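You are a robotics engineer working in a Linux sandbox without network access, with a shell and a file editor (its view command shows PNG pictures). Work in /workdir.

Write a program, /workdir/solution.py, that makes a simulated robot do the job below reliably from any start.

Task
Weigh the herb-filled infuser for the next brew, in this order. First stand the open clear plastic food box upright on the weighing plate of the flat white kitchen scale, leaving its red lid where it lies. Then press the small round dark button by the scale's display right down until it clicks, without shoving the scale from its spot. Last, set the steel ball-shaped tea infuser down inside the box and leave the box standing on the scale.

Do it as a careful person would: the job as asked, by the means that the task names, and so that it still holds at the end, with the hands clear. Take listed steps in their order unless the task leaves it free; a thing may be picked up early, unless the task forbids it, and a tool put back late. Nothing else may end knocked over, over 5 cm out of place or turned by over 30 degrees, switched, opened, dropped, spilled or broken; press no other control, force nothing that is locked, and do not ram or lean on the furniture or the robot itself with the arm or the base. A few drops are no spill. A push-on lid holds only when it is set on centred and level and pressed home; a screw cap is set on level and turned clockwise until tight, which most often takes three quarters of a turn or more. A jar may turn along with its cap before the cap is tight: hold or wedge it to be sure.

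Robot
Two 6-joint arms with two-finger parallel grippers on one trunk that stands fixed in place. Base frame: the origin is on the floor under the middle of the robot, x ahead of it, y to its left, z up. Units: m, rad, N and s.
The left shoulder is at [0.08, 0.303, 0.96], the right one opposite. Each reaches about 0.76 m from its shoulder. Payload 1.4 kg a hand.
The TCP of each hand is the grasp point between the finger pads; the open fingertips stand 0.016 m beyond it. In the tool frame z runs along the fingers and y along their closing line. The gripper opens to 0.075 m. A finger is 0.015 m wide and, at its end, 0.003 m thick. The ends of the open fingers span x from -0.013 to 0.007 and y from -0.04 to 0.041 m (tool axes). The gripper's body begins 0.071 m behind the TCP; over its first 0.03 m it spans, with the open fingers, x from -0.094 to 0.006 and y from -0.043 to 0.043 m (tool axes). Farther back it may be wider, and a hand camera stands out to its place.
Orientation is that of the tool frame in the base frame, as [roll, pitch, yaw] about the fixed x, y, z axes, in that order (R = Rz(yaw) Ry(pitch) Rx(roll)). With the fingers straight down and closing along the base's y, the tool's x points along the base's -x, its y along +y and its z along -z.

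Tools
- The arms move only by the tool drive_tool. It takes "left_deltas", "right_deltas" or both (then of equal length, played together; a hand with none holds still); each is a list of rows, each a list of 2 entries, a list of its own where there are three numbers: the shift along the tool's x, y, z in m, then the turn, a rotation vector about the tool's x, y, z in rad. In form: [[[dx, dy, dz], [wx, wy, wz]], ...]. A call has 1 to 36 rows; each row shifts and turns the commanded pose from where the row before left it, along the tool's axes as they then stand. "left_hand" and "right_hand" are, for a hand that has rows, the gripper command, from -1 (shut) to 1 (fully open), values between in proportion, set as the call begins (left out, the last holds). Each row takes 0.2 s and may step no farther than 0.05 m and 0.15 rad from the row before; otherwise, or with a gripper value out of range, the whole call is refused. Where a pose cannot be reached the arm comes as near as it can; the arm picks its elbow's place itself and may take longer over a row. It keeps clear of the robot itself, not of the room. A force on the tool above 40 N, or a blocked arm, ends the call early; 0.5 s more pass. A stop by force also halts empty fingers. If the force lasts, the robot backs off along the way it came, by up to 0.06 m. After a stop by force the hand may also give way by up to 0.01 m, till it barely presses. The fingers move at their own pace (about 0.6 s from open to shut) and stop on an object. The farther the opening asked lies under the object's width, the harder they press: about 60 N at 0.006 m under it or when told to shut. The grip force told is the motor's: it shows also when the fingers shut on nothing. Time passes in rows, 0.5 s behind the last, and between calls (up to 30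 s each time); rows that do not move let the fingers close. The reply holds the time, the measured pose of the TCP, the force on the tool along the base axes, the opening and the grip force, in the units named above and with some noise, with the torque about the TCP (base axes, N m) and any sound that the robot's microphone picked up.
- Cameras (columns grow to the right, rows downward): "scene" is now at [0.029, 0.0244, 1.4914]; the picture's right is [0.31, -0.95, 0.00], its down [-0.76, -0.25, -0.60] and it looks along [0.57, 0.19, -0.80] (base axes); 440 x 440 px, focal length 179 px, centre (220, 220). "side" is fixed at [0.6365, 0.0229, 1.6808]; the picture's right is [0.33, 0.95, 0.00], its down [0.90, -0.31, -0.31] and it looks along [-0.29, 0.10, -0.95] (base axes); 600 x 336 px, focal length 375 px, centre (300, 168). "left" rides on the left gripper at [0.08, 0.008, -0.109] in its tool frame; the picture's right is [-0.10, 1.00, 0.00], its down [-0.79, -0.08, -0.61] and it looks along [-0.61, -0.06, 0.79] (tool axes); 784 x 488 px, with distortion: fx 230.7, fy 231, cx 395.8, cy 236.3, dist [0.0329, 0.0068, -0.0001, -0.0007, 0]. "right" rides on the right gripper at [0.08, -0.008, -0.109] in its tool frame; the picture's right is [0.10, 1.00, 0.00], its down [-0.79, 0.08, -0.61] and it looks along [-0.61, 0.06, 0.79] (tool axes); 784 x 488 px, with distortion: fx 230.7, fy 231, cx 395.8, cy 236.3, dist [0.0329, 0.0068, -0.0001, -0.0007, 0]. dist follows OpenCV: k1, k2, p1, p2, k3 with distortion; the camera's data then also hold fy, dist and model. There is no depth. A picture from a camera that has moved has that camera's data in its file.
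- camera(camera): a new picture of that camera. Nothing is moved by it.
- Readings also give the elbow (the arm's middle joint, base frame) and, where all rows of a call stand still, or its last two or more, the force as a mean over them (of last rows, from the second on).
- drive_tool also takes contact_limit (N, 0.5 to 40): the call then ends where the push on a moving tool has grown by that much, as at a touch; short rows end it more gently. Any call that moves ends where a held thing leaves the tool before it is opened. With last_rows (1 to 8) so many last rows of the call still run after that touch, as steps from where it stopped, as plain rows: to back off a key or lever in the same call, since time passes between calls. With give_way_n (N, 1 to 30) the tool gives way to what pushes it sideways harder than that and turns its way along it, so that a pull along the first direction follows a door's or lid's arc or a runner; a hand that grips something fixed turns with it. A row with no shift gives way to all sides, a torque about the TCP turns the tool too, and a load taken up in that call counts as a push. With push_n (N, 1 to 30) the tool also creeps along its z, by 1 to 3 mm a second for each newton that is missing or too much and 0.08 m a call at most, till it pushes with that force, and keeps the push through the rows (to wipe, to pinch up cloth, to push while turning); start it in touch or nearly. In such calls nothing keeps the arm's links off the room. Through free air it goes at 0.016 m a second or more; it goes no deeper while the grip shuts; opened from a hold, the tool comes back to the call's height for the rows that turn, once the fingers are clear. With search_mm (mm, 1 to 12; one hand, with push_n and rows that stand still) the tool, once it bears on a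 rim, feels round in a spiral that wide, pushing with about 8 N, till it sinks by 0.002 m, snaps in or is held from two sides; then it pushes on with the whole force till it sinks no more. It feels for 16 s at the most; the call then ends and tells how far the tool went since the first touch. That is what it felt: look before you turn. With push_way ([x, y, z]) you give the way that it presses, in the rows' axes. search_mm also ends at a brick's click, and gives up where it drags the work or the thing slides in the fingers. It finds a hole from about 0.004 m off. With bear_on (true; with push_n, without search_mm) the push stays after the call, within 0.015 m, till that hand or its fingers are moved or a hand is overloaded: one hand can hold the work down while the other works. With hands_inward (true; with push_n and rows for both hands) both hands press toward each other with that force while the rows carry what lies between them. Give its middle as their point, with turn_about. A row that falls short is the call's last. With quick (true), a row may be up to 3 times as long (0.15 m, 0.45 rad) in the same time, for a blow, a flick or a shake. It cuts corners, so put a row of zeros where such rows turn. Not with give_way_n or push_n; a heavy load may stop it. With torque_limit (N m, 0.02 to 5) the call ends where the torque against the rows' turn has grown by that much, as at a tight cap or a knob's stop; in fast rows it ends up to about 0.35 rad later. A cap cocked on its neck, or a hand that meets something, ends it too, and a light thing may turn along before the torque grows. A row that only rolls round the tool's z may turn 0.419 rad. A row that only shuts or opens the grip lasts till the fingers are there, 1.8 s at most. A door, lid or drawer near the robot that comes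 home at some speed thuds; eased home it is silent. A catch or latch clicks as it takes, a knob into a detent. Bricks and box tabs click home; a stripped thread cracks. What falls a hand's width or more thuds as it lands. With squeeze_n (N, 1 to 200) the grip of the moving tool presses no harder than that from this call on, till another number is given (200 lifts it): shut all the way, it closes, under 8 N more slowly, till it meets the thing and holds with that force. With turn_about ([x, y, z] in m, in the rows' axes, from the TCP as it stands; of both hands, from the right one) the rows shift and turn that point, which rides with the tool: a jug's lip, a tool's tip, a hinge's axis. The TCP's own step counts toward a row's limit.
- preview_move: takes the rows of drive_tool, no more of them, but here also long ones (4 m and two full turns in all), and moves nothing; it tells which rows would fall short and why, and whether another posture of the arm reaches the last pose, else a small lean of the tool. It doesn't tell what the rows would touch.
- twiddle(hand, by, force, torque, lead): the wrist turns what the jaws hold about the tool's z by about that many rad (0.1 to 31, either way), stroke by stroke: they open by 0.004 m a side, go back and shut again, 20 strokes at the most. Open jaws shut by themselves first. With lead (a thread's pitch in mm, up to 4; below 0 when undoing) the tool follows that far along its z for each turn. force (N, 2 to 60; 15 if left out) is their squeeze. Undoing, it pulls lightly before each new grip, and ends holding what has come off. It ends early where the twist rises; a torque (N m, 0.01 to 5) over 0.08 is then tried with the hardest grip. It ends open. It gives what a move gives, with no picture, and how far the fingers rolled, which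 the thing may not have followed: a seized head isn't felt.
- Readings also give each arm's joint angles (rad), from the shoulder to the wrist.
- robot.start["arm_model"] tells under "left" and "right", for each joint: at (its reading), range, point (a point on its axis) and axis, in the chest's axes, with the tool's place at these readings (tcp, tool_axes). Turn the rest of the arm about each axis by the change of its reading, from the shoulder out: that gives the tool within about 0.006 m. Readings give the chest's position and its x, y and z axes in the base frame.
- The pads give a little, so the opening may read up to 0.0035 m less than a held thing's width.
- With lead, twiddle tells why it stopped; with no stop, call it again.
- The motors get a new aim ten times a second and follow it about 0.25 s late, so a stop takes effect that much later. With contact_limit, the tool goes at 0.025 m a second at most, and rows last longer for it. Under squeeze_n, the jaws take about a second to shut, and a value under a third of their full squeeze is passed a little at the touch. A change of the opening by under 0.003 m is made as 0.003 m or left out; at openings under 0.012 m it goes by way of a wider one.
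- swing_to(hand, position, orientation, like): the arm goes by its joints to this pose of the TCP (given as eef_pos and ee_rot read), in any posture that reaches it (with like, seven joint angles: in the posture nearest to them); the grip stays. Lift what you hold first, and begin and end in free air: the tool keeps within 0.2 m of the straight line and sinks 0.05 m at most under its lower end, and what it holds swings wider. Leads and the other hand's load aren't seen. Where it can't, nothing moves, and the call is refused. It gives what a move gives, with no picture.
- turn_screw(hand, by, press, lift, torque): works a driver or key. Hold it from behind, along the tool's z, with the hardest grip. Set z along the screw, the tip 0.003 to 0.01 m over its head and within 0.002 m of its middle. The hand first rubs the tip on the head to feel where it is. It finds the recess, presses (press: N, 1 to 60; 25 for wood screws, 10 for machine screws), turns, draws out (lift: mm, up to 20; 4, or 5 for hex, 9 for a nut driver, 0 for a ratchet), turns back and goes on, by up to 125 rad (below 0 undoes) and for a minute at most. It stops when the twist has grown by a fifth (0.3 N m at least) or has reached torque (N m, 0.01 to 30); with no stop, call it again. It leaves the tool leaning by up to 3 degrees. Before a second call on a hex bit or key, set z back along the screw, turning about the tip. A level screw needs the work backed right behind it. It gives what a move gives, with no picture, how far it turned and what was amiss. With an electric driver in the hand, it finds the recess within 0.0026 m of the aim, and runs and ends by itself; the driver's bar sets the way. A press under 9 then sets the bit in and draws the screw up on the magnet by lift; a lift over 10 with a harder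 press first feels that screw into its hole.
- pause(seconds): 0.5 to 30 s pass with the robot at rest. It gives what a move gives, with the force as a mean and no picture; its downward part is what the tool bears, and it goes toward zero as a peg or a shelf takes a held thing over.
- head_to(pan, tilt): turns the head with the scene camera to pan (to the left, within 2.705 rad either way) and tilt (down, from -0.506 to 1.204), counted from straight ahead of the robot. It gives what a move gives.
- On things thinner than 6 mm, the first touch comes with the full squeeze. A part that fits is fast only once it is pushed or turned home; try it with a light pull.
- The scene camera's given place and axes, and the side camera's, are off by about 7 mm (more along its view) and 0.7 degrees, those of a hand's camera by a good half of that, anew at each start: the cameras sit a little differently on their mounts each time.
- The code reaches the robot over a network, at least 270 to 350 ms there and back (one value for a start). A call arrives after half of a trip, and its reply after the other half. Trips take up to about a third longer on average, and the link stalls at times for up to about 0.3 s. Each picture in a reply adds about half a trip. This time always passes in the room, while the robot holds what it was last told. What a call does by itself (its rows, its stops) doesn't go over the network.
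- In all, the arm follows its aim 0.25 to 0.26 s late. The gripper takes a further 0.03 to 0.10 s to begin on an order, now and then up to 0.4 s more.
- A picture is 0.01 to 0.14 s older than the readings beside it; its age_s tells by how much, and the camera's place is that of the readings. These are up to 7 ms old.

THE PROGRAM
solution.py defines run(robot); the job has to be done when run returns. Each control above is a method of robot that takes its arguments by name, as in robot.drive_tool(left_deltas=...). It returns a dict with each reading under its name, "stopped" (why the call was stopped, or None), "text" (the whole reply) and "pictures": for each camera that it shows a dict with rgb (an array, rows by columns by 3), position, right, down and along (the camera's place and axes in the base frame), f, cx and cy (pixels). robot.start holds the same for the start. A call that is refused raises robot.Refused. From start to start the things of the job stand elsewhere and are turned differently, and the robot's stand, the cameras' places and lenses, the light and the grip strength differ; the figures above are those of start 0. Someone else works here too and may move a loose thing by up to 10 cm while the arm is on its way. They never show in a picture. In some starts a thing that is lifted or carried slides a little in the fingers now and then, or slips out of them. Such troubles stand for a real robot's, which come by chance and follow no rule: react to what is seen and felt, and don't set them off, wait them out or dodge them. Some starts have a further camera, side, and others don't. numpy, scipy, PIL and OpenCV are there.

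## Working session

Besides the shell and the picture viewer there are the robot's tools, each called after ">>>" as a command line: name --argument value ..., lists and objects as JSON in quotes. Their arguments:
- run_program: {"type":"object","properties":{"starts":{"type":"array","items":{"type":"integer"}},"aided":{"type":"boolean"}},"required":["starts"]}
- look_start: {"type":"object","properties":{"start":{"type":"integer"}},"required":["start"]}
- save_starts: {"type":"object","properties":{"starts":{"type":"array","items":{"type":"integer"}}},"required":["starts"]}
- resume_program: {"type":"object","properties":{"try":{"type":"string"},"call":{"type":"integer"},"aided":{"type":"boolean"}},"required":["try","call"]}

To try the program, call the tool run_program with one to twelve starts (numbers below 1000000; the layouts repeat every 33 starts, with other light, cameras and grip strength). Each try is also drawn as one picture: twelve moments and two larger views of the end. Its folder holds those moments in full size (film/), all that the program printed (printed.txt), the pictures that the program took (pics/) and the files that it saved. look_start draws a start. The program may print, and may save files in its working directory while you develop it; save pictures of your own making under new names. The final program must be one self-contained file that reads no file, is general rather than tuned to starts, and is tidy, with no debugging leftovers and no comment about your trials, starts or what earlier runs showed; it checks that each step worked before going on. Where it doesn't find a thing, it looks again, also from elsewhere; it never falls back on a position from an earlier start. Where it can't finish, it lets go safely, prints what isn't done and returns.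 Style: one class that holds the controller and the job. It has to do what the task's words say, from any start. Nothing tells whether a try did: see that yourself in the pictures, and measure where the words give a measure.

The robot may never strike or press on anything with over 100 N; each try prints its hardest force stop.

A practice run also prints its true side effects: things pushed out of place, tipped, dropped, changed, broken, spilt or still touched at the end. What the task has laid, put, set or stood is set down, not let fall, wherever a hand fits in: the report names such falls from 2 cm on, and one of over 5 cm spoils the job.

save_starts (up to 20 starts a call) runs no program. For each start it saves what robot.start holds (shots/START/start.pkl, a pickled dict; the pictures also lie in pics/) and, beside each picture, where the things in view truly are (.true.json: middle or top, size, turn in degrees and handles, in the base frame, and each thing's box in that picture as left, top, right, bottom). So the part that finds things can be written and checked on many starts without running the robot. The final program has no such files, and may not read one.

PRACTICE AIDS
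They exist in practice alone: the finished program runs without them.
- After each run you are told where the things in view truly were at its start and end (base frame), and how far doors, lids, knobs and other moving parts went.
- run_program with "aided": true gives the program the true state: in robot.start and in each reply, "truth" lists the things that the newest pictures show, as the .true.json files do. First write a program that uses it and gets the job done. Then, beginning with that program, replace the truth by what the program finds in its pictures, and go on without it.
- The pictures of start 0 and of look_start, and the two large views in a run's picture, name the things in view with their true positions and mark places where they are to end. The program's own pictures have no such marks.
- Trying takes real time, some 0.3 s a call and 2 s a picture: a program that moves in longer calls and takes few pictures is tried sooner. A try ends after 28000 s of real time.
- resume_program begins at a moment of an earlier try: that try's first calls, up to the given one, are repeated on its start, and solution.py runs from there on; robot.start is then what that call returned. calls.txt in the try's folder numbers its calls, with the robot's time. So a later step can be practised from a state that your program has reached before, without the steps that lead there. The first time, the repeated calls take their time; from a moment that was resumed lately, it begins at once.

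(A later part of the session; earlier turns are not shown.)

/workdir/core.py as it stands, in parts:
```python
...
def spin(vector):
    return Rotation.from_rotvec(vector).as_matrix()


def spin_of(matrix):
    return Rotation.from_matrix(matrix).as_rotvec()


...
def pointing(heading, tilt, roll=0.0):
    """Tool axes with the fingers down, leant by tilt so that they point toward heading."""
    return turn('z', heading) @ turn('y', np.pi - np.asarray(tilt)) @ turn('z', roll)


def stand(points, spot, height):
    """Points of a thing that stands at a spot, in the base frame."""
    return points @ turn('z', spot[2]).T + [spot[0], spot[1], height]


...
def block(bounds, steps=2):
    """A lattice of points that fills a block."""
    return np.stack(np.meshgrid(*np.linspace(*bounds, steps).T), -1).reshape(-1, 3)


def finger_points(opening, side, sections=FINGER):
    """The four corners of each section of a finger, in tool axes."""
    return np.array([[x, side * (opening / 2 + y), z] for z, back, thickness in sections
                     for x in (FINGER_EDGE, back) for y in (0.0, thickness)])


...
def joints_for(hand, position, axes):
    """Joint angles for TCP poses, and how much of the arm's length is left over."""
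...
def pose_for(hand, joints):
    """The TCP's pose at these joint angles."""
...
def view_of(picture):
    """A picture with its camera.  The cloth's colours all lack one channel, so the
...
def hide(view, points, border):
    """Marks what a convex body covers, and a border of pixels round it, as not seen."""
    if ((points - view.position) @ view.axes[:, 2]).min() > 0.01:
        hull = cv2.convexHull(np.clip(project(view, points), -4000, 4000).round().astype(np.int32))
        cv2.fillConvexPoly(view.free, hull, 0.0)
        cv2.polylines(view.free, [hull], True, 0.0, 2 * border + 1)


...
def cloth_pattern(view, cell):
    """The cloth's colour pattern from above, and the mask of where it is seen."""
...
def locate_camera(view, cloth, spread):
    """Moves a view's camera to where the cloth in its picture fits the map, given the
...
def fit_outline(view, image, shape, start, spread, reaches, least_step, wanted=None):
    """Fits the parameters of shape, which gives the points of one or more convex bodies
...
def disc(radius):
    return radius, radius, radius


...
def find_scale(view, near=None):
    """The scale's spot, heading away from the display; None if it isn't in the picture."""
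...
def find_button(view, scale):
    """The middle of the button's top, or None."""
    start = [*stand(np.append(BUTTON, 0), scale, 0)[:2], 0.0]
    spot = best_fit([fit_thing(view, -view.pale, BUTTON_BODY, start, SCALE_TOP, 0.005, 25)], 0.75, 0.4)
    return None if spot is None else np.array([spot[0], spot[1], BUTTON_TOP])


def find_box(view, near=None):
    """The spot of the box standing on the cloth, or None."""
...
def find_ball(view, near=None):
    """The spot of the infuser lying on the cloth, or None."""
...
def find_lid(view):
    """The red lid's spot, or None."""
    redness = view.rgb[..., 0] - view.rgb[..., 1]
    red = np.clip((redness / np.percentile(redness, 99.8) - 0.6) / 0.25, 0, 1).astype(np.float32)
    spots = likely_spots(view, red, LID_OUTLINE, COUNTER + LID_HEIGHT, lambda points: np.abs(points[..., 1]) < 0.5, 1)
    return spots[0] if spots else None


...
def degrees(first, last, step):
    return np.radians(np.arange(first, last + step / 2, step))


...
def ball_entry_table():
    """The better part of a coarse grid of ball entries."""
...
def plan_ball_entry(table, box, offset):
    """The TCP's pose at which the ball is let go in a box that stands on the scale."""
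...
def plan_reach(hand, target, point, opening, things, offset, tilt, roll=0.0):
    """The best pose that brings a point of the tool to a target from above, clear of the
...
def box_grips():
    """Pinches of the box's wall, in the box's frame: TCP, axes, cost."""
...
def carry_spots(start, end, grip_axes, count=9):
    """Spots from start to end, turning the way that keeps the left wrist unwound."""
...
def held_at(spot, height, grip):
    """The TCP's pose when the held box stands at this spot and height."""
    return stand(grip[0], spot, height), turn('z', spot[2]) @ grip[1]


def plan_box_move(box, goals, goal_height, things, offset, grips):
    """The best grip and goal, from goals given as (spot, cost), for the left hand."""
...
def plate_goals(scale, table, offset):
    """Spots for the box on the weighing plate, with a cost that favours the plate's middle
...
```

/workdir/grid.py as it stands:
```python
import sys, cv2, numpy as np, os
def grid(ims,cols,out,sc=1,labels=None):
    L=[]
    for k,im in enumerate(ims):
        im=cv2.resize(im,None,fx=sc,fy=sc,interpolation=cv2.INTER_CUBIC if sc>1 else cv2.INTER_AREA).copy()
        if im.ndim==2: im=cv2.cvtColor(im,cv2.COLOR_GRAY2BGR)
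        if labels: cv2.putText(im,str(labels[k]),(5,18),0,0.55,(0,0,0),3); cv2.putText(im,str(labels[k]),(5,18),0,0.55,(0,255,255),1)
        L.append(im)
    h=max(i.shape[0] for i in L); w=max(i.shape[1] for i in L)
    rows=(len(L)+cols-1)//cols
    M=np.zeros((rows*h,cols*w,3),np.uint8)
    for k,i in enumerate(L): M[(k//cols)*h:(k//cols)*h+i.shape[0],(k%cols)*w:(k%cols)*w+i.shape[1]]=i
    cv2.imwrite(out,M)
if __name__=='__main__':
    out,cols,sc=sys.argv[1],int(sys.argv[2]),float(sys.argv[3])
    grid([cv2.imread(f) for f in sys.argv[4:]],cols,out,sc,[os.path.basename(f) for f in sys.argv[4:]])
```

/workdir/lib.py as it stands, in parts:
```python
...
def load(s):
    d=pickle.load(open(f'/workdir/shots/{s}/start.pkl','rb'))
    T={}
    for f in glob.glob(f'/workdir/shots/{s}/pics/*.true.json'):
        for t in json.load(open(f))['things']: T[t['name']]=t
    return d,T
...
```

View /workdir/start0/pics/000_scene.png

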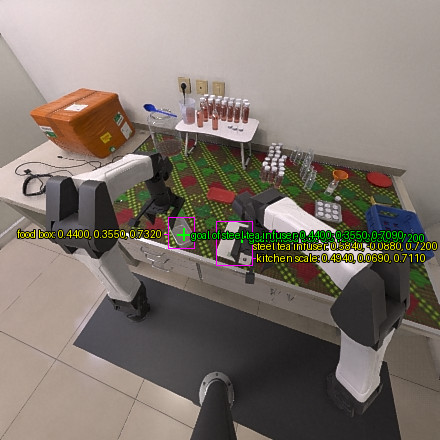

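```bash
cd /workdir; cat t_fing.py | head -40; cat t_shape.py | head -60; cat solution.py | tail -50; ls runs runs/002_start0 runs/002_start0/pics | head -80; cat runs/002_start0/calls.txt | head -30
```

```text
from core import *
import lib
from lib import load,pics,grid
def toolview(p,l,h):
    v=view_of(p); tcp=np.array(l[h+'_eef_pos']); R=Rotation.from_euler('xyz',l[h+'_ee_rot']).as_matrix()
    v.position=(v.position-tcp)@R; v.axes=R.T@v.axes
    return v
if __name__=='__main__':
    d,T=load(0)
    for h in ('left','right'):
        P=np.array(d[h+'_eef_pos']); R=Rotation.from_euler('xyz',d[h+'_ee_rot']).as_matrix()
        q,sp=joints_for(h,P,R); print(q,d[h+'_joint angles'],pose_for(h,q)[0]-P)
    ims=[]
    for s in range(6):
        d,T=load(s)
        for h in ('left','right'):
            v=toolview(d['pictures'][h],d,h); print(v.position,v.axes[:,2])
            im=cv2.resize((255*(v.rgb[185:265,310:490,::-1]/255)**.6).astype(np.uint8),None,fx=3,fy=3,interpolation=cv2.INTER_CUBIC)
            for sd in (1,-1):
                mix,px,n=outline_samples(v,finger_points(0.075,sd,FINGER[:3]))
                for u in px: cv2.circle(im,tuple(np.round((u-[310,185]+.5)*3-.5).astype(int)),1,(255,255,0),-1)
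            ims.append(im)
    grid(ims,3,'v/a.png')
from core import *
import pickle
from lib import load,pics,grid
from t_fing import toolview
def getviews(run):
    st,P=pics(run); out=[]
    sc=view_of(P[0][2]); cloth={c:cloth_pattern(sc,c) for c in (0.006,0.003)}
    out.append((sc,'scene',{t['name']:t for t in P[0][4]}))
    for c,t,p,l,tr in P[2:]:
        if c not in ('left','right') or t in('look','show'): continue
        tv=toolview(p,l,c); w=l[c+'_gripper_width']
        for sd in(1,-1):
            for k in range(len(FINGER)-1): hide(tv,finger_points(w,sd,FINGER[k:k+2]),9)
        hide(tv,block(PALM,5),12); hide(tv,block(NECK,3),12)
        v=view_of(p); v.free=tv.free
        n=locate_camera(v,cloth,(0.015,0.08)); out.append((v,c+' '+t+' %d'%n,{t['name']:t for t in tr}))
    return out
if __name__=='__main__':
    V={r:getviews(r) for r in ('002_start0','003_start17')}
    pickle.dump(V,open('v/views.pkl','wb'))
    print([[n for _,n,_ in v] for v in V.values()])
LOG=[]
def ori(az,tilt,roll=0):
    R=Rot.from_euler('z',az).as_matrix()@Rot.from_euler('y',-tilt).as_matrix()@np.diag([-1.,1,-1])
    return R@Rot.from_euler('z',roll).as_matrix()
class C:
    def __init__(s,robot): s.r=robot; s.last=robot.start
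    def call(s,name,tag='',**k):
        try: o=getattr(s.r,name)(**k)
        except s.r.Refused as e:
            print('REFUSED',name,e); return None
        if 'left_eef_pos' in o or 'right_eef_pos' in o: s.last={**s.last,**o}
        LOG.append((name,tag,k,o)); return o
    def pose(s,h): return np.array(s.last[h+'_eef_pos']),Rot.from_euler('xyz',s.last[h+'_ee_rot']).as_matrix()
    def rows(s,h,p,R,step=0.04):
        p0,R0=s.pose(h); w=Rot.from_matrix(R0.T@R).as_rotvec()
        n=max(1,int(np.ceil(max(np.linalg.norm(p-p0)/step,np.linalg.norm(w)/0.13))))
        return [[((R0@Rot.from_rotvec(w*i/n).as_matrix()).T@(p-p0)/n).tolist(),(w/n).tolist()] for i in range(n)]
    def move(s,h,p,R,tag='',**k):
        p=np.array(p,float)
        o=s.call('drive_tool',tag,**{h+'_deltas':s.rows(h,p,R)},**k)
        p1,R1=s.pose(h)
        print(tag,h,'t',o['clock'],'err mm',(p1-p)*1000,'deg',np.degrees(Rot.from_matrix(R1@R.T).as_rotvec()),'F',o[h+'_ft_force'],o['stopped'],list(o.get('pictures',{})))
        return o

def run(robot):
    c=C(robot)
    T={t['name']:t for t in robot.start['truth']}
    c.move('left',[.25,.55,1.0],ori(0.5,0),'park')
    c.move('right',[.25,-.55,1.0],ori(-0.5,0),'park')
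    c.call('head_to',pan=0.,tilt=0.95)
    c.call('camera','scene',camera='scene'); c.call('camera','side',camera='side')
    b=np.array(T['food box']['centre']); i=np.array(T['steel tea infuser']['centre']); k=np.array(T['kitchen scale tare button']['centre'])
    def view(h,p,R,tag,**kw):
        c.move(h,p,R,tag,**kw); c.move(h,p,R,'  again'); c.call('camera',tag,camera=h)
    for az,tilt,back,z in ((0,-.3,-.03,.87),(0,0,0.0,.83),(1.2,0,0,.83),(-1.2,0,0,.83),(0,.5,-.0,.80),(0,.8,-.03,.82)):
        view('left',[b[0]-back*np.cos(az),b[1]-back*np.sin(az),z],ori(az,tilt),'box')
    c.move('left',[.25,.45,1.0],ori(0,0),'park')
    for az,tilt,z in ((0,-.2,.85),(0,0,.79),(1.,0,.77),(-1.,0,.77),(0,.4,.76),(0,0,.76)):
        view('right',[i[0],i[1],z],ori(az,tilt),'ball')
    c.move('right',[i[0],i[1],.85],ori(0,0),'up')
    for az,tilt,z in ((0.3,0,.85),(0.3,0.,.78),(0.3,.3,.76)):
        view('right',[k[0]+.02,k[1],z],ori(az,tilt),'button',right_hand=-1)
    for g in (-.5,0,.5,1):
        view('right',[.4,-.2,.9],ori(0,0),'g%s'%g,right_hand=g)
    c.move('left',[.36,.10,.93],ori(0,0),'show')
    for p,R in (([.36,-.08,1.0],ori(1.57,1.3)),):
        view('right',p,R,'look')
        for az in (0.8,1.5):
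            c.move('left',[.36,.10,.93],ori(az,0),'show'); c.call('pause',seconds=.5); c.call('camera','look',camera='right')
    pickle.dump((robot.start,LOG),open('log.pkl','wb'))
runs:
002_start0
003_start17

runs/002_start0:
calls.txt
film
film.png
log.pkl
pics
printed.txt
solution.py

runs/002_start0/pics:
000_left.json
000_left.png
000_right.json
000_right.png
000_scene.json
000_scene.png
000_side.json
000_side.png
009_scene.json
009_scene.png
010_side.json
010_side.png
014_left.json
014_left.png
018_left.json
018_left.png
021_left.json
021_left.png
025_left.json
025_left.png
028_left.json
028_left.png
032_left.json
032_left.png
035_left.json
035_left.png
039_left.json
039_left.png
044_right.json
044_right.png
048_right.json
048_right.png
051_right.json
051_right.png
055_right.json
055_right.png
058_right.json
058_right.png
062_right.json
062_right.png
065_right.json
065_right.png
069_right.json
069_right.png
075_right.json
075_right.png
076_side.json
076_side.png
077_scene.json
077_scene.png
079_right.json
079_right.png
083_right.json
083_right.png
084_left.json
084_left.png
1 1.9 s drive_tool
2 3.0 s drive_tool
3 4.1 s drive_tool
4 5.1 s drive_tool
5 8.8 s drive_tool
6 10.3 s head_to
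7 10.6 s camera
8 11.2 s camera
9 11.7 s preview_move
10 14.1 s drive_tool
11 15.2 s drive_tool
12 15.5 s camera
13 17.2 s drive_tool
14 18.2 s drive_tool
15 18.6 s camera
16 20.4 s drive_tool
17 21.4 s drive_tool
18 21.7 s camera
19 23.3 s drive_tool
20 24.4 s drive_tool
21 24.7 s camera
22 26.5 s drive_tool
23 27.5 s drive_tool
24 27.8 s camera
25 29.3 s drive_tool
26 30.4 s drive_tool
27 30.7 s camera
28 33.2 s drive_tool
29 34.2 s drive_tool
30 34.5 s camera
```

```bash
cd /workdir; python3 grid.py v/a.png 2 1 runs/002_start0/pics/018_left.png runs/002_start0/pics/035_left.png runs/002_start0/pics/048_right.png runs/002_start0/pics/058_right.png runs/002_start0/pics/069_right.png runs/002_start0/pics/009_scene.png; python3 -c "
import pickle
st,L=pickle.load(open('runs/002_start0/log.pkl','rb'))
print(L[0][3]['text']); print(L[0][3].keys())
import json
for t in st['truth']: print(t)
"
```

```text
clock: 1.9
left_eef_pos: [0.2502, 0.5503, 1.001]
left_ee_rot: [3.135, 0.007, -2.639]
left_ft_force: [-2.7, -3.5, -2.8]
left_torque: [0.07, -0.02, 0.04]
left_gripper_width: 0.075
left_finger_force: 0.0
left_joint angles: [-0.869, 0.318, 0.0, 1.37, 1.445, 1.574, -0.365]
left_elbow: [0.1259, 0.3781, 1.2109]
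right_eef_pos: [0.2721, 0.0054, 0.955]
right_ee_rot: [3.131, -0.002, -3.138]
right_ft_force: [0.5, 0.9, 0.6]
right_torque: [-0.01, 0.01, -0.02]
right_gripper_width: 0.075
right_finger_force: 0.1
right_joint angles: [0.869, 0.492, 0.0, 1.307, 1.333, 1.562, 0.867]
right_elbow: [0.153, -0.1889, 1.1928]
left joints allow a turn about the tool's z of: [1.745, -2.443]
chest position: [-0.0001, 0.0001, 0.9599]
chest axes: [[1.0, 0.0, 0.0], [0.0, 1.0, 0.0], [0.0, 0.0, 1.0]]
head pan, tilt: [0.314, 0.927]
dict_keys(['stopped', 'text', 'clock', 'left_eef_pos', 'left_ee_rot', 'left_ft_force', 'left_torque', 'left_gripper_width', 'left_finger_force', 'left_joint angles', 'left_elbow', 'right_eef_pos', 'right_ee_rot', 'right_ft_force', 'right_torque', 'right_gripper_width', 'right_finger_force', 'right_joint angles', 'right_elbow', "left joints allow a turn about the tool's z of", 'chest position', 'chest axes', 'head pan, tilt', 'truth', 'pictures'])
{'name': 'food box', 'centre': [0.44, 0.355, 0.732], 'size': [0.162, 0.09, 0.061], 'yaw': 49.0, 'tilt': 0, 'foot_top_z': [0.702, 0.763]}
{'name': 'kitchen scale pan', 'top': [0.512, 0.068, 0.72], 'size': [0.146, 0.14], 'yaw': -92.0}
{'name': 'kitchen scale tare button', 'centre': [0.406, 0.017, 0.721], 'handles': [[0.406, 0.017, 0.723]], 'moves': 'slides', 'axis': [0.0, 0.0, -1.0], 'now': -0.0, 'shut_open': [0.0, 0.002]}
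{'name': 'steel tea infuser', 'centre': [0.584, -0.088, 0.72], 'size': [0.045, 0.045, 0.037], 'yaw': -127.0, 'tilt': 0, 'foot_top_z': [0.702, 0.739]}
{'name': 'kitchen scale', 'centre': [0.494, 0.069, 0.711], 'size': [0.17, 0.22, 0.018], 'yaw': -92.0, 'tilt': 0, 'foot_top_z': [0.702, 0.72]}
```

View /workdir/v/a.png

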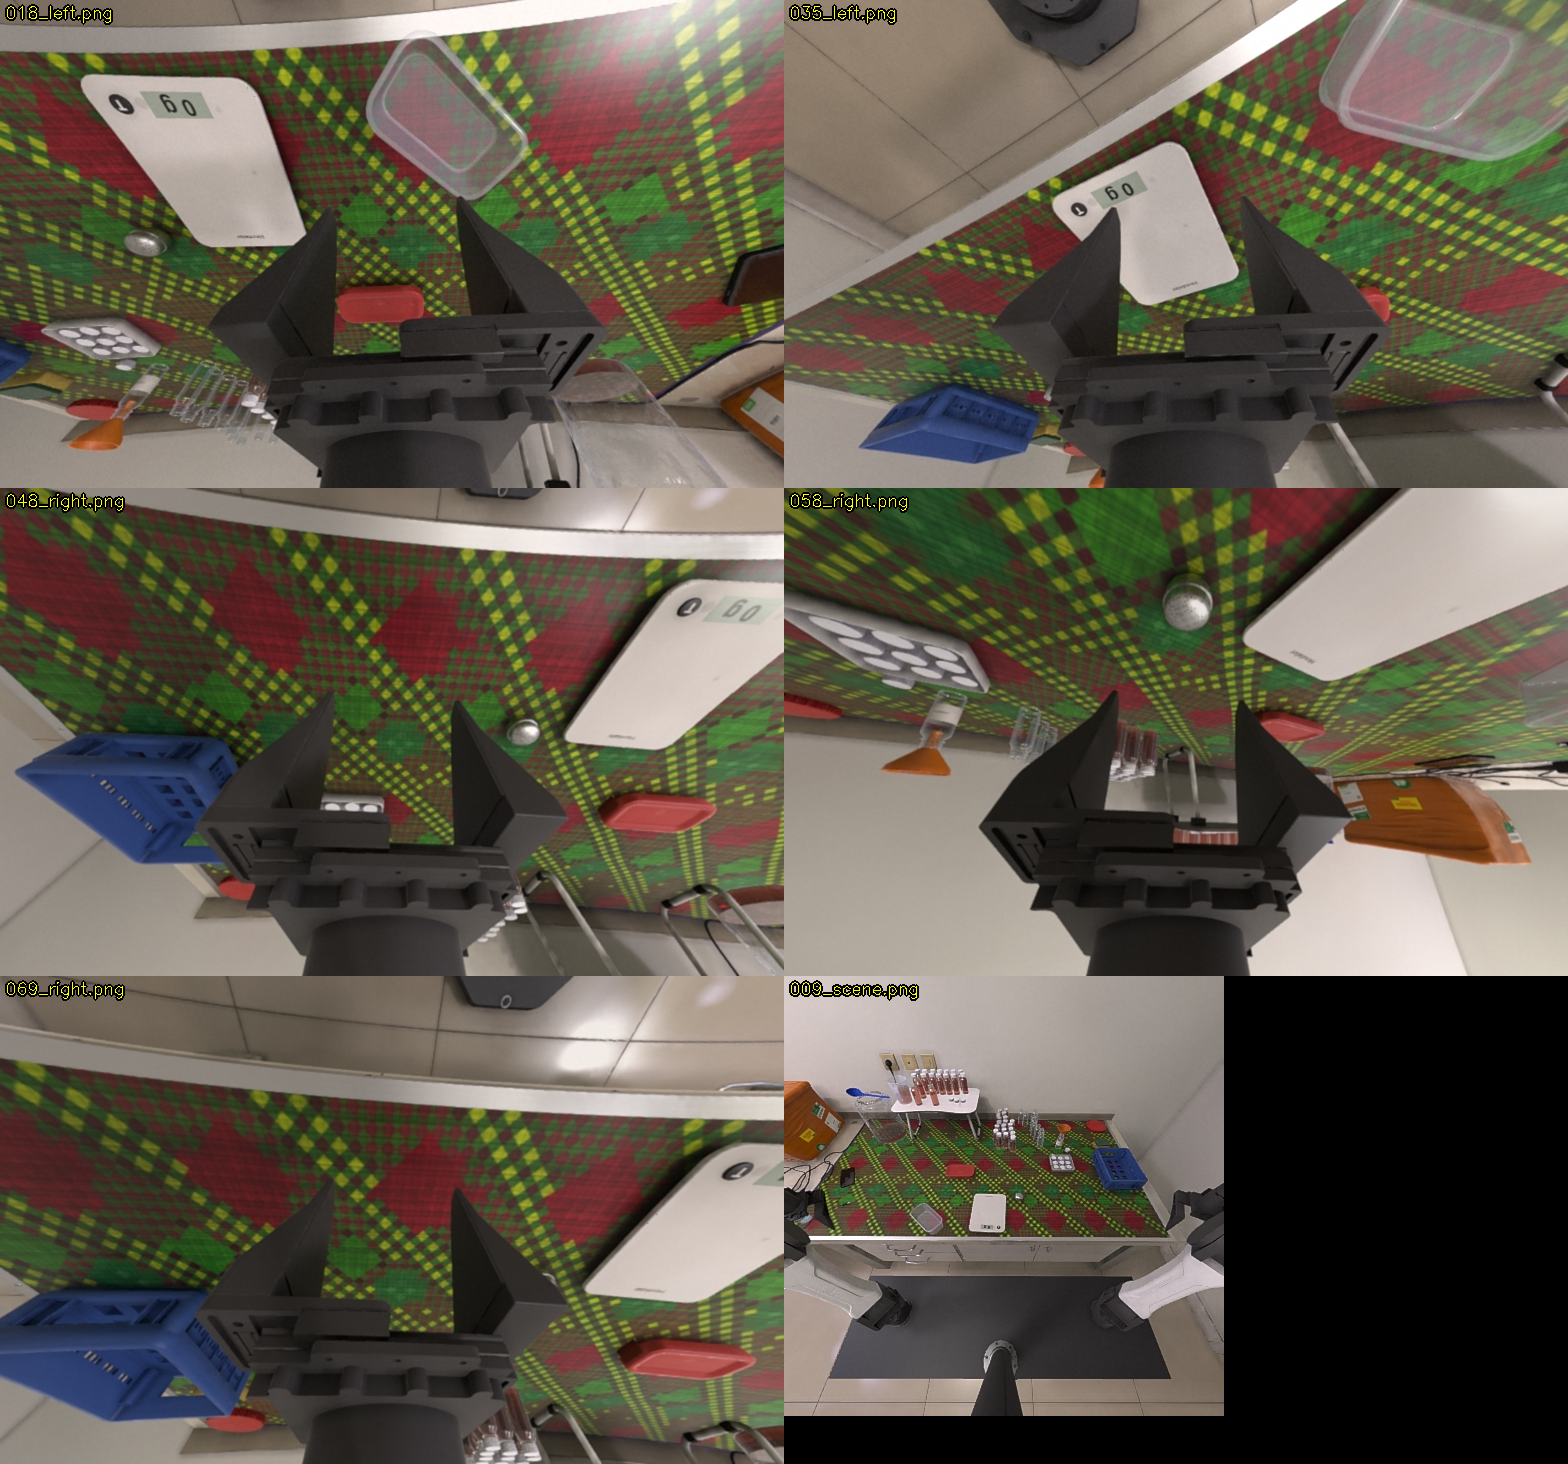

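```bash
cd /workdir; df -h . | tail -1; cat > src/p5_ctl.py <<'EOF'


# ---------------------------------------------------------------- the robot at work

class Weighing:
    """Drives the two arms through the job."""

    def __init__(self, robot):
        self.robot = robot
        self.readings = dict(robot.start)
        # Per hand: how its true pose differs from the one read, and where its camera sees its fingertips.
        self.shift = {hand: np.zeros(3) for hand in SIDE}
        self.twist = {hand: np.eye(3) for hand in SIDE}
        self.tips = {hand: np.zeros(3) for hand in SIDE}
        self.cloth = None
        self.scale = self.box = self.ball = self.lid = None

    # ------------------------------------------------------------ moving

    def call(self, control, **arguments):
        reply = getattr(self.robot, control)(**arguments)
        self.readings.update(reply)
        return reply

    def read_pose(self, hand):
        angles = self.readings[f'{hand}_ee_rot']
        return np.array(self.readings[f'{hand}_eef_pos']), Rotation.from_euler('xyz', angles).as_matrix()

    def pose(self, hand):
        position, axes = self.read_pose(hand)
        return position + self.shift[hand], axes @ self.twist[hand]

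    def opening(self, hand):
        return self.readings[f'{hand}_gripper_width']

    def drive(self, hand, poses, step=0.03, opening=None, **options):
        """Moves the hand straight from pose to pose, by at most step a row."""
        if opening is not None:
            options[f'{hand}_hand'] = float(2 * opening / FULL_OPENING - 1)
        twist = self.twist[hand]
        position, axes = self.pose(hand)
        rows = []
        for goal, goal_axes in poses:
            way, rotation = goal - position, spin_of(axes.T @ goal_axes)
            count = int(max(np.linalg.norm(way) / step, np.linalg.norm(rotation) / min(4 * step, 0.14))) + 1
            for _ in range(count):
                rows.append([(twist @ axes.T @ way / count).tolist(), (twist @ rotation / count).tolist()])
                axes = axes @ spin(rotation / count)
            position = goal
        for first in range(0, len(rows), 36):
            reply = self.call('drive_tool', **{f'{hand}_deltas': rows[first:first + 36]}, **options)
            if reply['stopped']:
                break
        return reply

    def move(self, hand, position, axes, **options):
        return self.drive(hand, [(position, axes)], **options)

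    def move_by(self, hand, way, **options):
        position, axes = self.pose(hand)
        return self.move(hand, position + way, axes, **options)

    def settle(self, hand, position, axes, tolerance=0.0015, **options):
        """Moves until the soft joints have really brought the hand there."""
        for _ in range(3):
            if np.linalg.norm(self.pose(hand)[0] - position) > tolerance:
                self.move(hand, position, axes, **options)

    def travel(self, hand, position, axes, **options):
        """Goes a long way by the joints, no lower than its lower end."""
        shift, twist = self.shift[hand], self.twist[hand]
        start = self.read_pose(hand)
        ends = joints_for(hand, *start)[0], joints_for(hand, position - shift, axes @ twist.T)[0]
        count = int(np.abs(ends[1] - ends[0]).max() / 0.1) + 2
        lowest = min(start[0][2] + shift[2], position[2])
        poses = []
        for joints in np.linspace(*ends, count)[1:]:
            place, turned = pose_for(hand, joints)
            poses.append((np.maximum(place + shift, [-np.inf, -np.inf, lowest]), turned @ twist))
        return self.drive(hand, poses, step=0.045, **options)

    def grip(self, hand, opening, **options):
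        self.move_by(hand, np.zeros(3), opening=opening, **options)

    def park(self, hand):
        position = np.array(PARK) * [1, SIDE[hand], 1]
        if np.linalg.norm(self.pose(hand)[0] - position) > 0.04:
            self.travel(hand, position, pointing(0.5 * SIDE[hand], 0.0), opening=FULL_OPENING)

    # ------------------------------------------------------------ looking

    def picture(self, camera):
        return view_of(self.call('camera', camera=camera)['pictures'][camera])

    def in_tool_axes(self, hand, view):
        """The view of a hand's camera with that hand as its frame."""
        position, axes = self.read_pose(hand)
        return SimpleNamespace(**{**vars(view), 'position': (view.position - position) @ axes - self.tips[hand],
                                  'axes': axes.T @ view.axes})

    def find_fingertips(self, hand):
        mounted = self.in_tool_axes(hand, self.picture(hand))
        fingers = [finger_points(self.opening(hand), side, FINGER[:3]) for side in (1, -1)]
        shade = cv2.GaussianBlur(2.5 * mounted.rgb.max(2) - 1.5 * mounted.pale, (0, 0), 0.7)
        fit = fit_outline(mounted, -np.minimum(shade, 160), lambda way: [finger + way for finger in fingers],
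                          np.zeros(3), np.full(3, 0.005), (12, 8, 4, 2, 2), 8, 1.0 * (fingers[0][:, 2] > FINGER[2, 0]))
        if fit.match > 0.7:
            self.tips[hand] = self.tips[hand] + fit.value

    def look(self, hand):
        """A picture from the hand, which also tells where the hand truly is."""
        view = self.picture(hand)
        mounted = self.in_tool_axes(hand, view)
        for side in (1, -1):
            for k in range(len(FINGER) - 1):
                hide(mounted, finger_points(self.opening(hand), side, FINGER[k:k + 2]), 7)
        hide(mounted, block(PALM, 5), 12)
        hide(mounted, block(NECK, 3), 12)
        position, axes = self.pose(hand)
        view.position, view.axes = position + axes @ mounted.position, axes @ mounted.axes
        spread = (0.006, 0.025) if self.shift[hand].any() else (0.015, 0.08)
        view.agree = locate_camera(view, self.cloth, spread)
        if view.agree >= 25:
            axes = view.axes @ mounted.axes.T
            read_position, read_axes = self.read_pose(hand)
            self.shift[hand] = view.position - axes @ mounted.position - read_position
            self.twist[hand] = read_axes.T @ axes
        return view
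EOF
cat > src/x_job0.py <<'EOF'

    def survey(self):
        for hand in SIDE:
            self.park(hand)
        self.call('head_to', pan=0.0, tilt=HEAD_TILT)
        view = self.picture('scene')
        self.cloth = {cell: cloth_pattern(view, cell) for cell in (0.006, 0.003)}
        self.scale = find_scale(view)
        hide(view, stand(SCALE_BODY, self.scale, COUNTER), 2)
        self.box = find_box(view)
        hide(view, stand(BOX_BODY, self.box, COUNTER), 2)
        self.ball = find_ball(view)
        self.lid = find_lid(view)
        note('survey', self.scale, self.box, self.ball, self.lid)

    def things(self, box_height=None):
        things = [(SCALE_OUTLINE, self.scale, SCALE_TOP)]
        if self.lid is not None:
            things.append((disc(0.09), self.lid, COUNTER + LID_HEIGHT))
        if box_height:
            things.append((BOX_RIM, self.box, box_height + BOX_HEIGHT))
        return things

    def lk(self, hand, tag):
        view = self.look(hand)
        note(tag, 'agree', view.agree, 'shift', self.shift[hand] * 1000, 'twist', np.degrees(spin_of(self.twist[hand])), 'pose', self.pose(hand)[0])
        return view

    def work(self):
        self.survey()
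        table, grips = ball_entry_table(), box_grips()
        h = 'left'
        self.find_fingertips(h); self.find_fingertips('right'); note('tips', self.tips)
        plan = plan_box_move(self.box, plate_goals(self.scale, table, self.shift['right']), SCALE_TOP, self.things(), self.shift[h], grips)
        p, R = held_at(self.box, COUNTER, plan.grip)
        self.travel(h, p + 0.09 * UP, R, opening=BOX_OPENING)
        for up in (0.045, 0.045):
            view = self.lk(h, 'hover')
            self.box = find_box(view, self.box); note('box', self.box)
            p, R = held_at(self.box, COUNTER, plan.grip)
            self.settle(h, p + up * UP, R)
        self.move(h, p, R, step=0.01, contact_limit=12)
        self.settle(h, p, R)
        view = self.lk(h, 'down')
        note('box', find_box(view, self.box))
        self.grip(h, 0.0, squeeze_n=BOX_SQUEEZE)
        view = self.lk(h, 'gripped')
        note('box', find_box(view, self.box))
        self.move_by(h, 0.04 * UP, step=0.01)
        view = self.lk(h, 'lifted')
        way = [held_at(s, COUNTER + CARRY_HEIGHT, plan.grip) for s in carry_spots(self.box, plan.goal, plan.grip[1])]
        self.drive(h, way[1:], step=0.025)
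        view = self.lk(h, 'over')
        note('scale', find_scale(view, self.scale))
        p, R = held_at(plan.goal, SCALE_TOP, plan.grip)
        self.settle(h, p + 0.012 * UP, R)
        view = self.lk(h, 'low')
        for k in range(6):
            self.move_by(h, -0.003 * UP)
        view = self.lk(h, 'set')
        self.grip(h, 0.03)
        view = self.lk(h, 'released')
        self.move_by(h, 0.05 * UP, step=0.015)
        view = self.lk(h, 'above')
        self.box = plan.goal
        self.move_by(h, 0.03 * UP)
        self.park(h)
        self.picture('scene')
        h = 'right'
        button = stand(np.append(BUTTON, 0), self.scale, BUTTON_TOP)
        plan = plan_reach(h, button, PRESS_POINT, 0.0, [(BOX_RIM, self.box, SCALE_TOP + BOX_HEIGHT)], self.shift[h], 0.15)
        R = plan.axes
        self.travel(h, plan.position + 0.10 * UP, R, opening=0.0)
        for up in (0.03, 0.012, 0.006):
            view = self.lk(h, 'hover')
            b = find_button(view, self.scale); note('button', b)
            if b is not None: button = b
            p = button - R @ PRESS_POINT
            self.settle(h, p + up * UP, R)
        for k in range(14):
            r = self.move_by(h, -0.002 * UP)
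            if 'click' in r['text'] or r[h + '_ft_force'][2] > 25: break
        view = self.lk(h, 'pressed')
        self.move_by(h, 0.10 * UP)
        target = np.array([*self.ball[:2], COUNTER + BALL_HEIGHT / 2])
        plan = plan_reach(h, target, BALL_IN_HAND, FULL_OPENING, self.things(SCALE_TOP), self.shift[h], 0.3)
        R = plan.axes
        self.travel(h, plan.position + 0.10 * UP, R, opening=FULL_OPENING)
        for up in (0.045, 0.04):
            view = self.lk(h, 'hover')
            b = find_ball(view, self.ball); note('ball', b)
            if b is not None: self.ball = b
            p = np.array([*self.ball[:2], COUNTER + BALL_HEIGHT / 2]) - R @ BALL_IN_HAND
            self.settle(h, p + up * UP, R)
        self.move(h, p, R, step=0.01, contact_limit=12)
        self.settle(h, p, R)
        view = self.lk(h, 'down')
        self.grip(h, 0.0, squeeze_n=BALL_SQUEEZE)
        view = self.lk(h, 'gripped')
        self.move_by(h, 0.095 * UP, step=0.015)
        view = self.lk(h, 'lifted')
        entry = plan_ball_entry(table, self.box, self.shift[h]); note('entry', entry)
        p, R = entry.position, entry.axes
        self.travel(h, p + 0.075 * UP, R)
        view = self.lk(h, 'over')
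        self.settle(h, p + 0.07 * UP, R)
        self.move(h, p + 0.02 * UP, R, step=0.01, contact_limit=12)
        self.settle(h, p + 0.015 * UP, R)
        view = self.lk(h, 'in')
        self.move(h, p, R, step=0.01, contact_limit=12)
        self.settle(h, p, R)
        view = self.lk(h, 'set')
        self.grip(h, BALL_RELEASE_OPENING)
        view = self.lk(h, 'released')
        self.move_by(h, 0.075 * UP, step=0.015)
        view = self.lk(h, 'above')
        self.park(h)
        self.picture('scene')


def run(robot):
    Weighing(robot).work()
EOF
cat > src/z_dev.py <<'EOF'


import pickle as _pickle, traceback as _tb, time as _time
np.set_printoptions(precision=4, suppress=True, linewidth=220)
_LOG = []
def note(*a):
    print('   #', *a)
def _strip(o):
    o = dict(o)
    o['pictures'] = {c: {k: v for k, v in p.items() if k != 'rgb'} for c, p in o.get('pictures', {}).items()}
    return o
class _Proxy:
    def __init__(s, r): s._r = r; s.start = r.start; s.Refused = r.Refused; s.n = 0
    def __getattr__(s, name):
        f = getattr(s._r, name)
        def g(**k):
            s.n += 1
            try: o = f(**k)
            except s._r.Refused as e:
                print(s.n, 'REFUSED', name, e); _LOG.append((name, k, str(e))); raise
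            _LOG.append((name, k, _strip(o)))
            line = '%d %s' % (s.n, name if name != 'camera' else 'camera ' + k['camera'])
            for h in ('left', 'right'):
                if h + '_deltas' in k:
                    d = np.array(k[h + '_deltas'])
                    line = '%d %s t=%.1f rows=%d d=%.1f %s p=%s F=%s w=%.4f g=%.0f' % (s.n, h, o['clock'], len(d), 1000 * np.linalg.norm(d[:, 0], axis=1).sum(), {a: b for a, b in k.items() if 'deltas' not in a} or '', o[h + '_eef_pos'], o[h + '_ft_force'], o[h + '_gripper_width'], o[h + '_finger_force'])
            extra = [l for l in o['text'].split('\n') if not l.startswith(('clock', 'left', 'right', 'chest', 'head', 'truth', 'taken'))] if name != 'camera' else []
            print(line, o['stopped'] or '', *extra)
            if name == 'camera' and o.get('truth'):
                print('   T', *['%s %s %s %s;' % (t['name'].split()[-1], t.get('centre'), t.get('yaw', t.get('now')), t.get('tilt', '')) for t in o['truth'] if 'pan' not in t['name']])
            return o
        return g
_run = run
def run(robot):
    t = _time.process_time()
    try: _run(_Proxy(robot))
    except Exception: _tb.print_exc(); print(_tb.format_exc())
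    print('cpu', _time.process_time() - t)
    if not getattr(robot, 'replay', False): _pickle.dump((_strip(robot.start), _LOG), open('log.pkl', 'wb'))
EOF
cat src/p[0-5]_*.py src/x_job0.py src/z_dev.py > solution.py; python3 -c "import solution"
```

```text
/dev/vda        252G  1.9G   80G   3% /
```

>>> run_program --starts '[0]' --aided true

```text
start 0: the program ran to its end; ended at 21 s after 11 calls; force stops 0; side effects: none; picture: runs/004_start0/film.png
truly, at the start (base frame, m): food box middle [0.44, 0.355, 0.732], turned 49.0 degrees; kitchen scale pan top [0.512, 0.068, 0.72], turned -92.0 degrees; kitchen scale tare button middle [0.406, 0.017, 0.721], slid to -0.0 (shut 0.0, open 0.002); steel tea infuser middle [0.584, -0.088, 0.72], turned -127.0 degrees; kitchen scale middle [0.494, 0.069, 0.711], turned -92.0 degrees
truly, at the end (base frame, m): food box middle [0.44, 0.355, 0.732], turned 49.0 degrees; kitchen scale pan top [0.512, 0.068, 0.72], turned -92.0 degrees; kitchen scale tare button middle [0.406, 0.017, 0.721], slid to -0.0 (shut 0.0, open 0.002); steel tea infuser middle [0.584, -0.088, 0.72], turned -127.0 degrees; kitchen scale middle [0.494, 0.069, 0.711], turned -92.0 degrees; lid middle [0.77, 0.25, 0.72], turned -90.0 degrees; second counter drawer middle [0.597, 0.58, 0.48], slid to 0.0 (shut 0.0, open 0.415)
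truly, parts that move: kitchen scale tare button slides from 0 (shut) to 2 (open) mm: -0 at the start, -0 to -0 on the way, -0 at the end; top counter drawer slides from 0 (shut) to 415 (open) mm: 0 at the start, 0 to 0 on the way, 0 at the end; second counter drawer slides from 0 (shut) to 415 (open) mm: 0 at the start, 0 to 0 on the way, 0 at the end
right': array([ 0.0018, -0.0004, -0.0022])}
7 left t=17.7 rows=12 d=338.3 {'left_hand': 0.06666666666666665} p=[0.4702, 0.3388, 0.845] F=[-7.3, -1.3, 1.5] w=0.0400 g=0 
8 camera left 
   T box [0.44, 0.355, 0.732] 49.0 0; button [0.406, 0.017, 0.721] -0.0 ; infuser [0.584, -0.088, 0.72] -127.0 0; scale [0.494, 0.069, 0.711] -92.0 0; lid [0.77, 0.25, 0.72] -90.0 0;
   # hover agree 74 shift [-0.8653  9.3667  1.6038] twist [-0.1865  1.1048 -1.4198] pose [0.4693 0.3482 0.8466]
   # box [0.4371 0.3627 0.8533]
9 left t=19.8 rows=2 d=52.1  p=[0.4704, 0.3271, 0.7968] F=[-0.7, 0.7, 2.6] w=0.0400 g=0 
10 left t=20.8 rows=1 d=3.1  p=[0.4691, 0.3275, 0.7945] F=[1.5, -0.1, 2.1] w=0.0400 g=0 
11 camera left 
   T box [0.44, 0.355, 0.732] 49.0 0; button [0.406, 0.017, 0.721] -0.0 ; infuser [0.584, -0.088, 0.72] -127.0 0; scale [0.494, 0.069, 0.711] -92.0 0; lid [0.77, 0.25, 0.72] -90.0 0; drawer [0.597, 0.58, 0.48] 0.0 ;
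   # hover agree 62 shift [-0.9649  9.8326  1.7263] twist [-0.1452  1.2505 -1.5128] pose [0.4681 0.3373 0.7962]
   # box None
Traceback (most recent call last):
  File "solution.py", line 992, in run
    try: _run(_Proxy(robot))
         ~~~~^^^^^^^^^^^^^^^
  File "solution.py", line 956, in run
    Weighing(robot).work()
    ~~~~~~~~~~~~~~~~~~~~^^
  File "solution.py", line 874, in work
    p, R = held_at(self.box, COUNTER, plan.grip)
           ~~~~~~~^^^^^^^^^^^^^^^^^^^^^^^^^^^^^^
  File "solution.py", line 665, in held_at
    return stand(grip[0], spot, height), turn('z', spot[2]) @ grip[1]
           ~~~~~^^^^^^^^^^^^^^^^^^^^^^^
  File "solution.py", line 114, in stand
    return points @ turn('z', spot[2]).T + [spot[0], spot[1], height]
                              ~~~~^^^
TypeError: 'NoneType' object is not subscriptable
Traceback (most recent call last):
  File "solution.py", line 992, in run
    try: _run(_Proxy(robot))
         ~~~~^^^^^^^^^^^^^^^
  File "solution.py", line 956, in run
    Weighing(robot).work()
    ~~~~~~~~~~~~~~~~~~~~^^
  File "solution.py", line 874, in work
    p, R = held_at(self.box, COUNTER, plan.grip)
           ~~~~~~~^^^^^^^^^^^^^^^^^^^^^^^^^^^^^^
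  File "solution.py", line 665, in held_at
    return stand(grip[0], spot, height), turn('z', spot[2]) @ grip[1]
           ~~~~~^^^^^^^^^^^^^^^^^^^^^^^
  File "solution.py", line 114, in stand
    return points @ turn('z', spot[2]).T + [spot[0], spot[1], height]
                              ~~~~^^^
TypeError: 'NoneType' object is not subscriptable

cpu 5.318554498999999
```

```bash
cd /workdir; ls runs/004_start0/pics; python3 grid.py v/a.png 2 1 $(ls runs/004_start0/pics/*_left.png | tail -2)
```

```text
000_left.json
000_left.png
000_right.json
000_right.png
000_scene.json
000_scene.png
000_side.json
000_side.png
005_scene.json
005_scene.png
006_left.json
006_left.png
007_right.json
007_right.png
010_left.json
010_left.png
013_left.json
013_left.png
```

View /workdir/v/a.png

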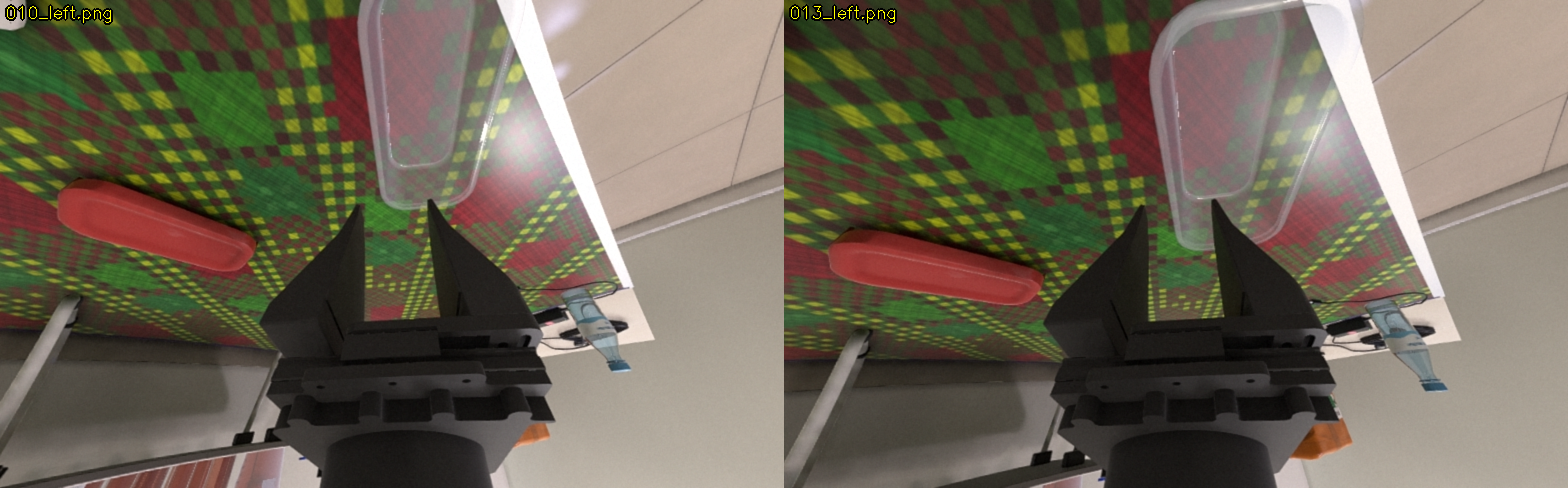

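```bash
cd /workdir; python3 - <<'EOF'
s=open('src/x_job0.py').read()
s=s.replace("self.box = find_box(view, self.box); note('box', self.box)","b = find_box(view, self.box); note('box', b); self.box = self.box if b is None else b")
open('src/x_job0.py','w').write(s)
EOF
cat src/p[0-5]_*.py src/x_job0.py src/z_dev.py > solution.py; python3 -c "import solution"
```

```text
(no output)
```

>>> run_program --starts '[0]' --aided true

```text
start 0: the program ran to its end; ended at 135 s after 92 calls; force stops 0; side effects: none; picture: runs/005_start0/film.png
truly, at the start (base frame, m): food box middle [0.44, 0.355, 0.732], turned 49.0 degrees; kitchen scale pan top [0.512, 0.068, 0.72], turned -92.0 degrees; kitchen scale tare button middle [0.406, 0.017, 0.721], slid to -0.0 (shut 0.0, open 0.002); steel tea infuser middle [0.584, -0.088, 0.72], turned -127.0 degrees; kitchen scale middle [0.494, 0.069, 0.711], turned -92.0 degrees
truly, at the end (base frame, m): food box middle [0.516, 0.061, 0.75], turned -69.0 degrees; kitchen scale pan top [0.512, 0.068, 0.72], turned -92.0 degrees; kitchen scale tare button middle [0.406, 0.017, 0.721], slid to -0.0 (shut 0.0, open 0.002); steel tea infuser middle [0.513, 0.069, 0.743], turned -130.0 degrees; kitchen scale middle [0.494, 0.069, 0.711], turned -92.0 degrees
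truly, parts that move: kitchen scale tare button slides from 0 (shut) to 2 (open) mm: -0 at the start, -0 to 1.4 on the way, -0 at the end; top counter drawer slides from 0 (shut) to 415 (open) mm: 0 at the start, 0 to 0 on the way, 0 at the end; second counter drawer slides from 0 (shut) to 415 (open) mm: 0 at the start, 0 to 0 on the way, 0 at the end; left stock cupboard door turns from 0 (shut) to 108 (open) degrees: 0 at the start, 0 to 0 on the way, 0 at the end
[0.511, 0.067, 0.753] -130.0 5; scale [0.494, 0.069, 0.711] -92.0 0; lid [0.77, 0.25, 0.72] -90.0 0; door [0.419, 0.024, 0.393] 0.0 ;
   # in agree 45 shift [-1.9296 -0.8793 -9.4309] twist [1.3833 2.0524 0.8422] pose [0.504  0.0752 0.7556]
82 right t=119.5 rows=1 d=9.7 {'contact_limit': 12} p=[0.507, 0.0771, 0.7667] F=[1.6, 1.8, 0.0] w=0.0437 g=22 stopped in row 1 (right hand): the force on the tool changed by as much as was asked; the commanded pose now lies on the row's line, as far along as the tool got stopped in row 1 (right hand): the force on the tool changed by as much as was asked; the commanded pose now lies on the row's line, as far along as the tool got
83 right t=120.5 rows=1 d=11.4  p=[0.5064, 0.0779, 0.7623] F=[2.5, 2.3, 0.1] w=0.0437 g=22 
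84 right t=121.6 rows=1 d=6.9  p=[0.5046, 0.077, 0.753] F=[-7.7, -7.4, 2.6] w=0.0437 g=22 
85 right t=122.6 rows=1 d=2.9  p=[0.5058, 0.078, 0.7531] F=[-4.8, -6.3, 0.7] w=0.0437 g=23 
86 camera right 
   T box [0.516, 0.061, 0.75] -69.0 0; button [0.406, 0.017, 0.721] -0.0 ; infuser [0.512, 0.069, 0.743] -130.0 4; scale [0.494, 0.069, 0.711] -92.0 0; lid [0.77, 0.25, 0.72] -90.0 0; door [0.419, 0.024, 0.393] 0.0 ;
   # set agree 42 shift [-1.4728 -0.3328 -8.0848] twist [1.4625 2.0234 0.8577] pose [0.5043 0.0777 0.745 ]
87 right t=124.4 rows=1 d=0.0 {'right_hand': 0.43999999999999995} p=[0.5062, 0.0779, 0.7533] F=[-1.0, -0.5, 1.3] w=0.0535 g=0 
88 camera right 
   T box [0.516, 0.061, 0.75] -69.0 0; button [0.406, 0.017, 0.721] -0.0 ; infuser [0.513, 0.069, 0.743] -130.0 0; scale [0.494, 0.069, 0.711] -92.0 0; lid [0.77, 0.25, 0.72] -90.0 0; door [0.419, 0.024, 0.393] 0.0 ;
   # released agree 42 shift [-1.8119 -0.1334 -8.2462] twist [1.4567 2.0375 0.8234] pose [0.5044 0.0778 0.7451]
89 right t=127.0 rows=5 d=75.0  p=[0.5034, 0.0739, 0.8112] F=[-2.9, -3.5, -2.2] w=0.0535 g=0 
90 camera right 
   T box [0.516, 0.061, 0.75] -69.0 0; button [0.406, 0.017, 0.721] -0.0 ; infuser [0.513, 0.069, 0.743] -130.0 0; scale [0.494, 0.069, 0.711] -92.0 0; lid [0.77, 0.25, 0.72] -90.0 0; door [0.419, 0.024, 0.393] 0.0 ;
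   # above agree 110 shift [-2.1633 -0.476  -8.8072] twist [1.1858 2.3462 0.7085] pose [0.5012 0.0734 0.8024]
91 right t=134.0 rows=27 d=785.5 {'right_hand': 1.0} p=[0.246, -0.5211, 0.9976] F=[4.6, -3.5, 2.3] w=0.0745 g=0 
92 camera scene 
   T box [0.516, 0.061, 0.75] -69.0 0; button [0.406, 0.017, 0.721] -0.0 ; infuser [0.513, 0.069, 0.743] -130.0 0; scale [0.494, 0.069, 0.711] -92.0 0;
cpu 12.445300804
```

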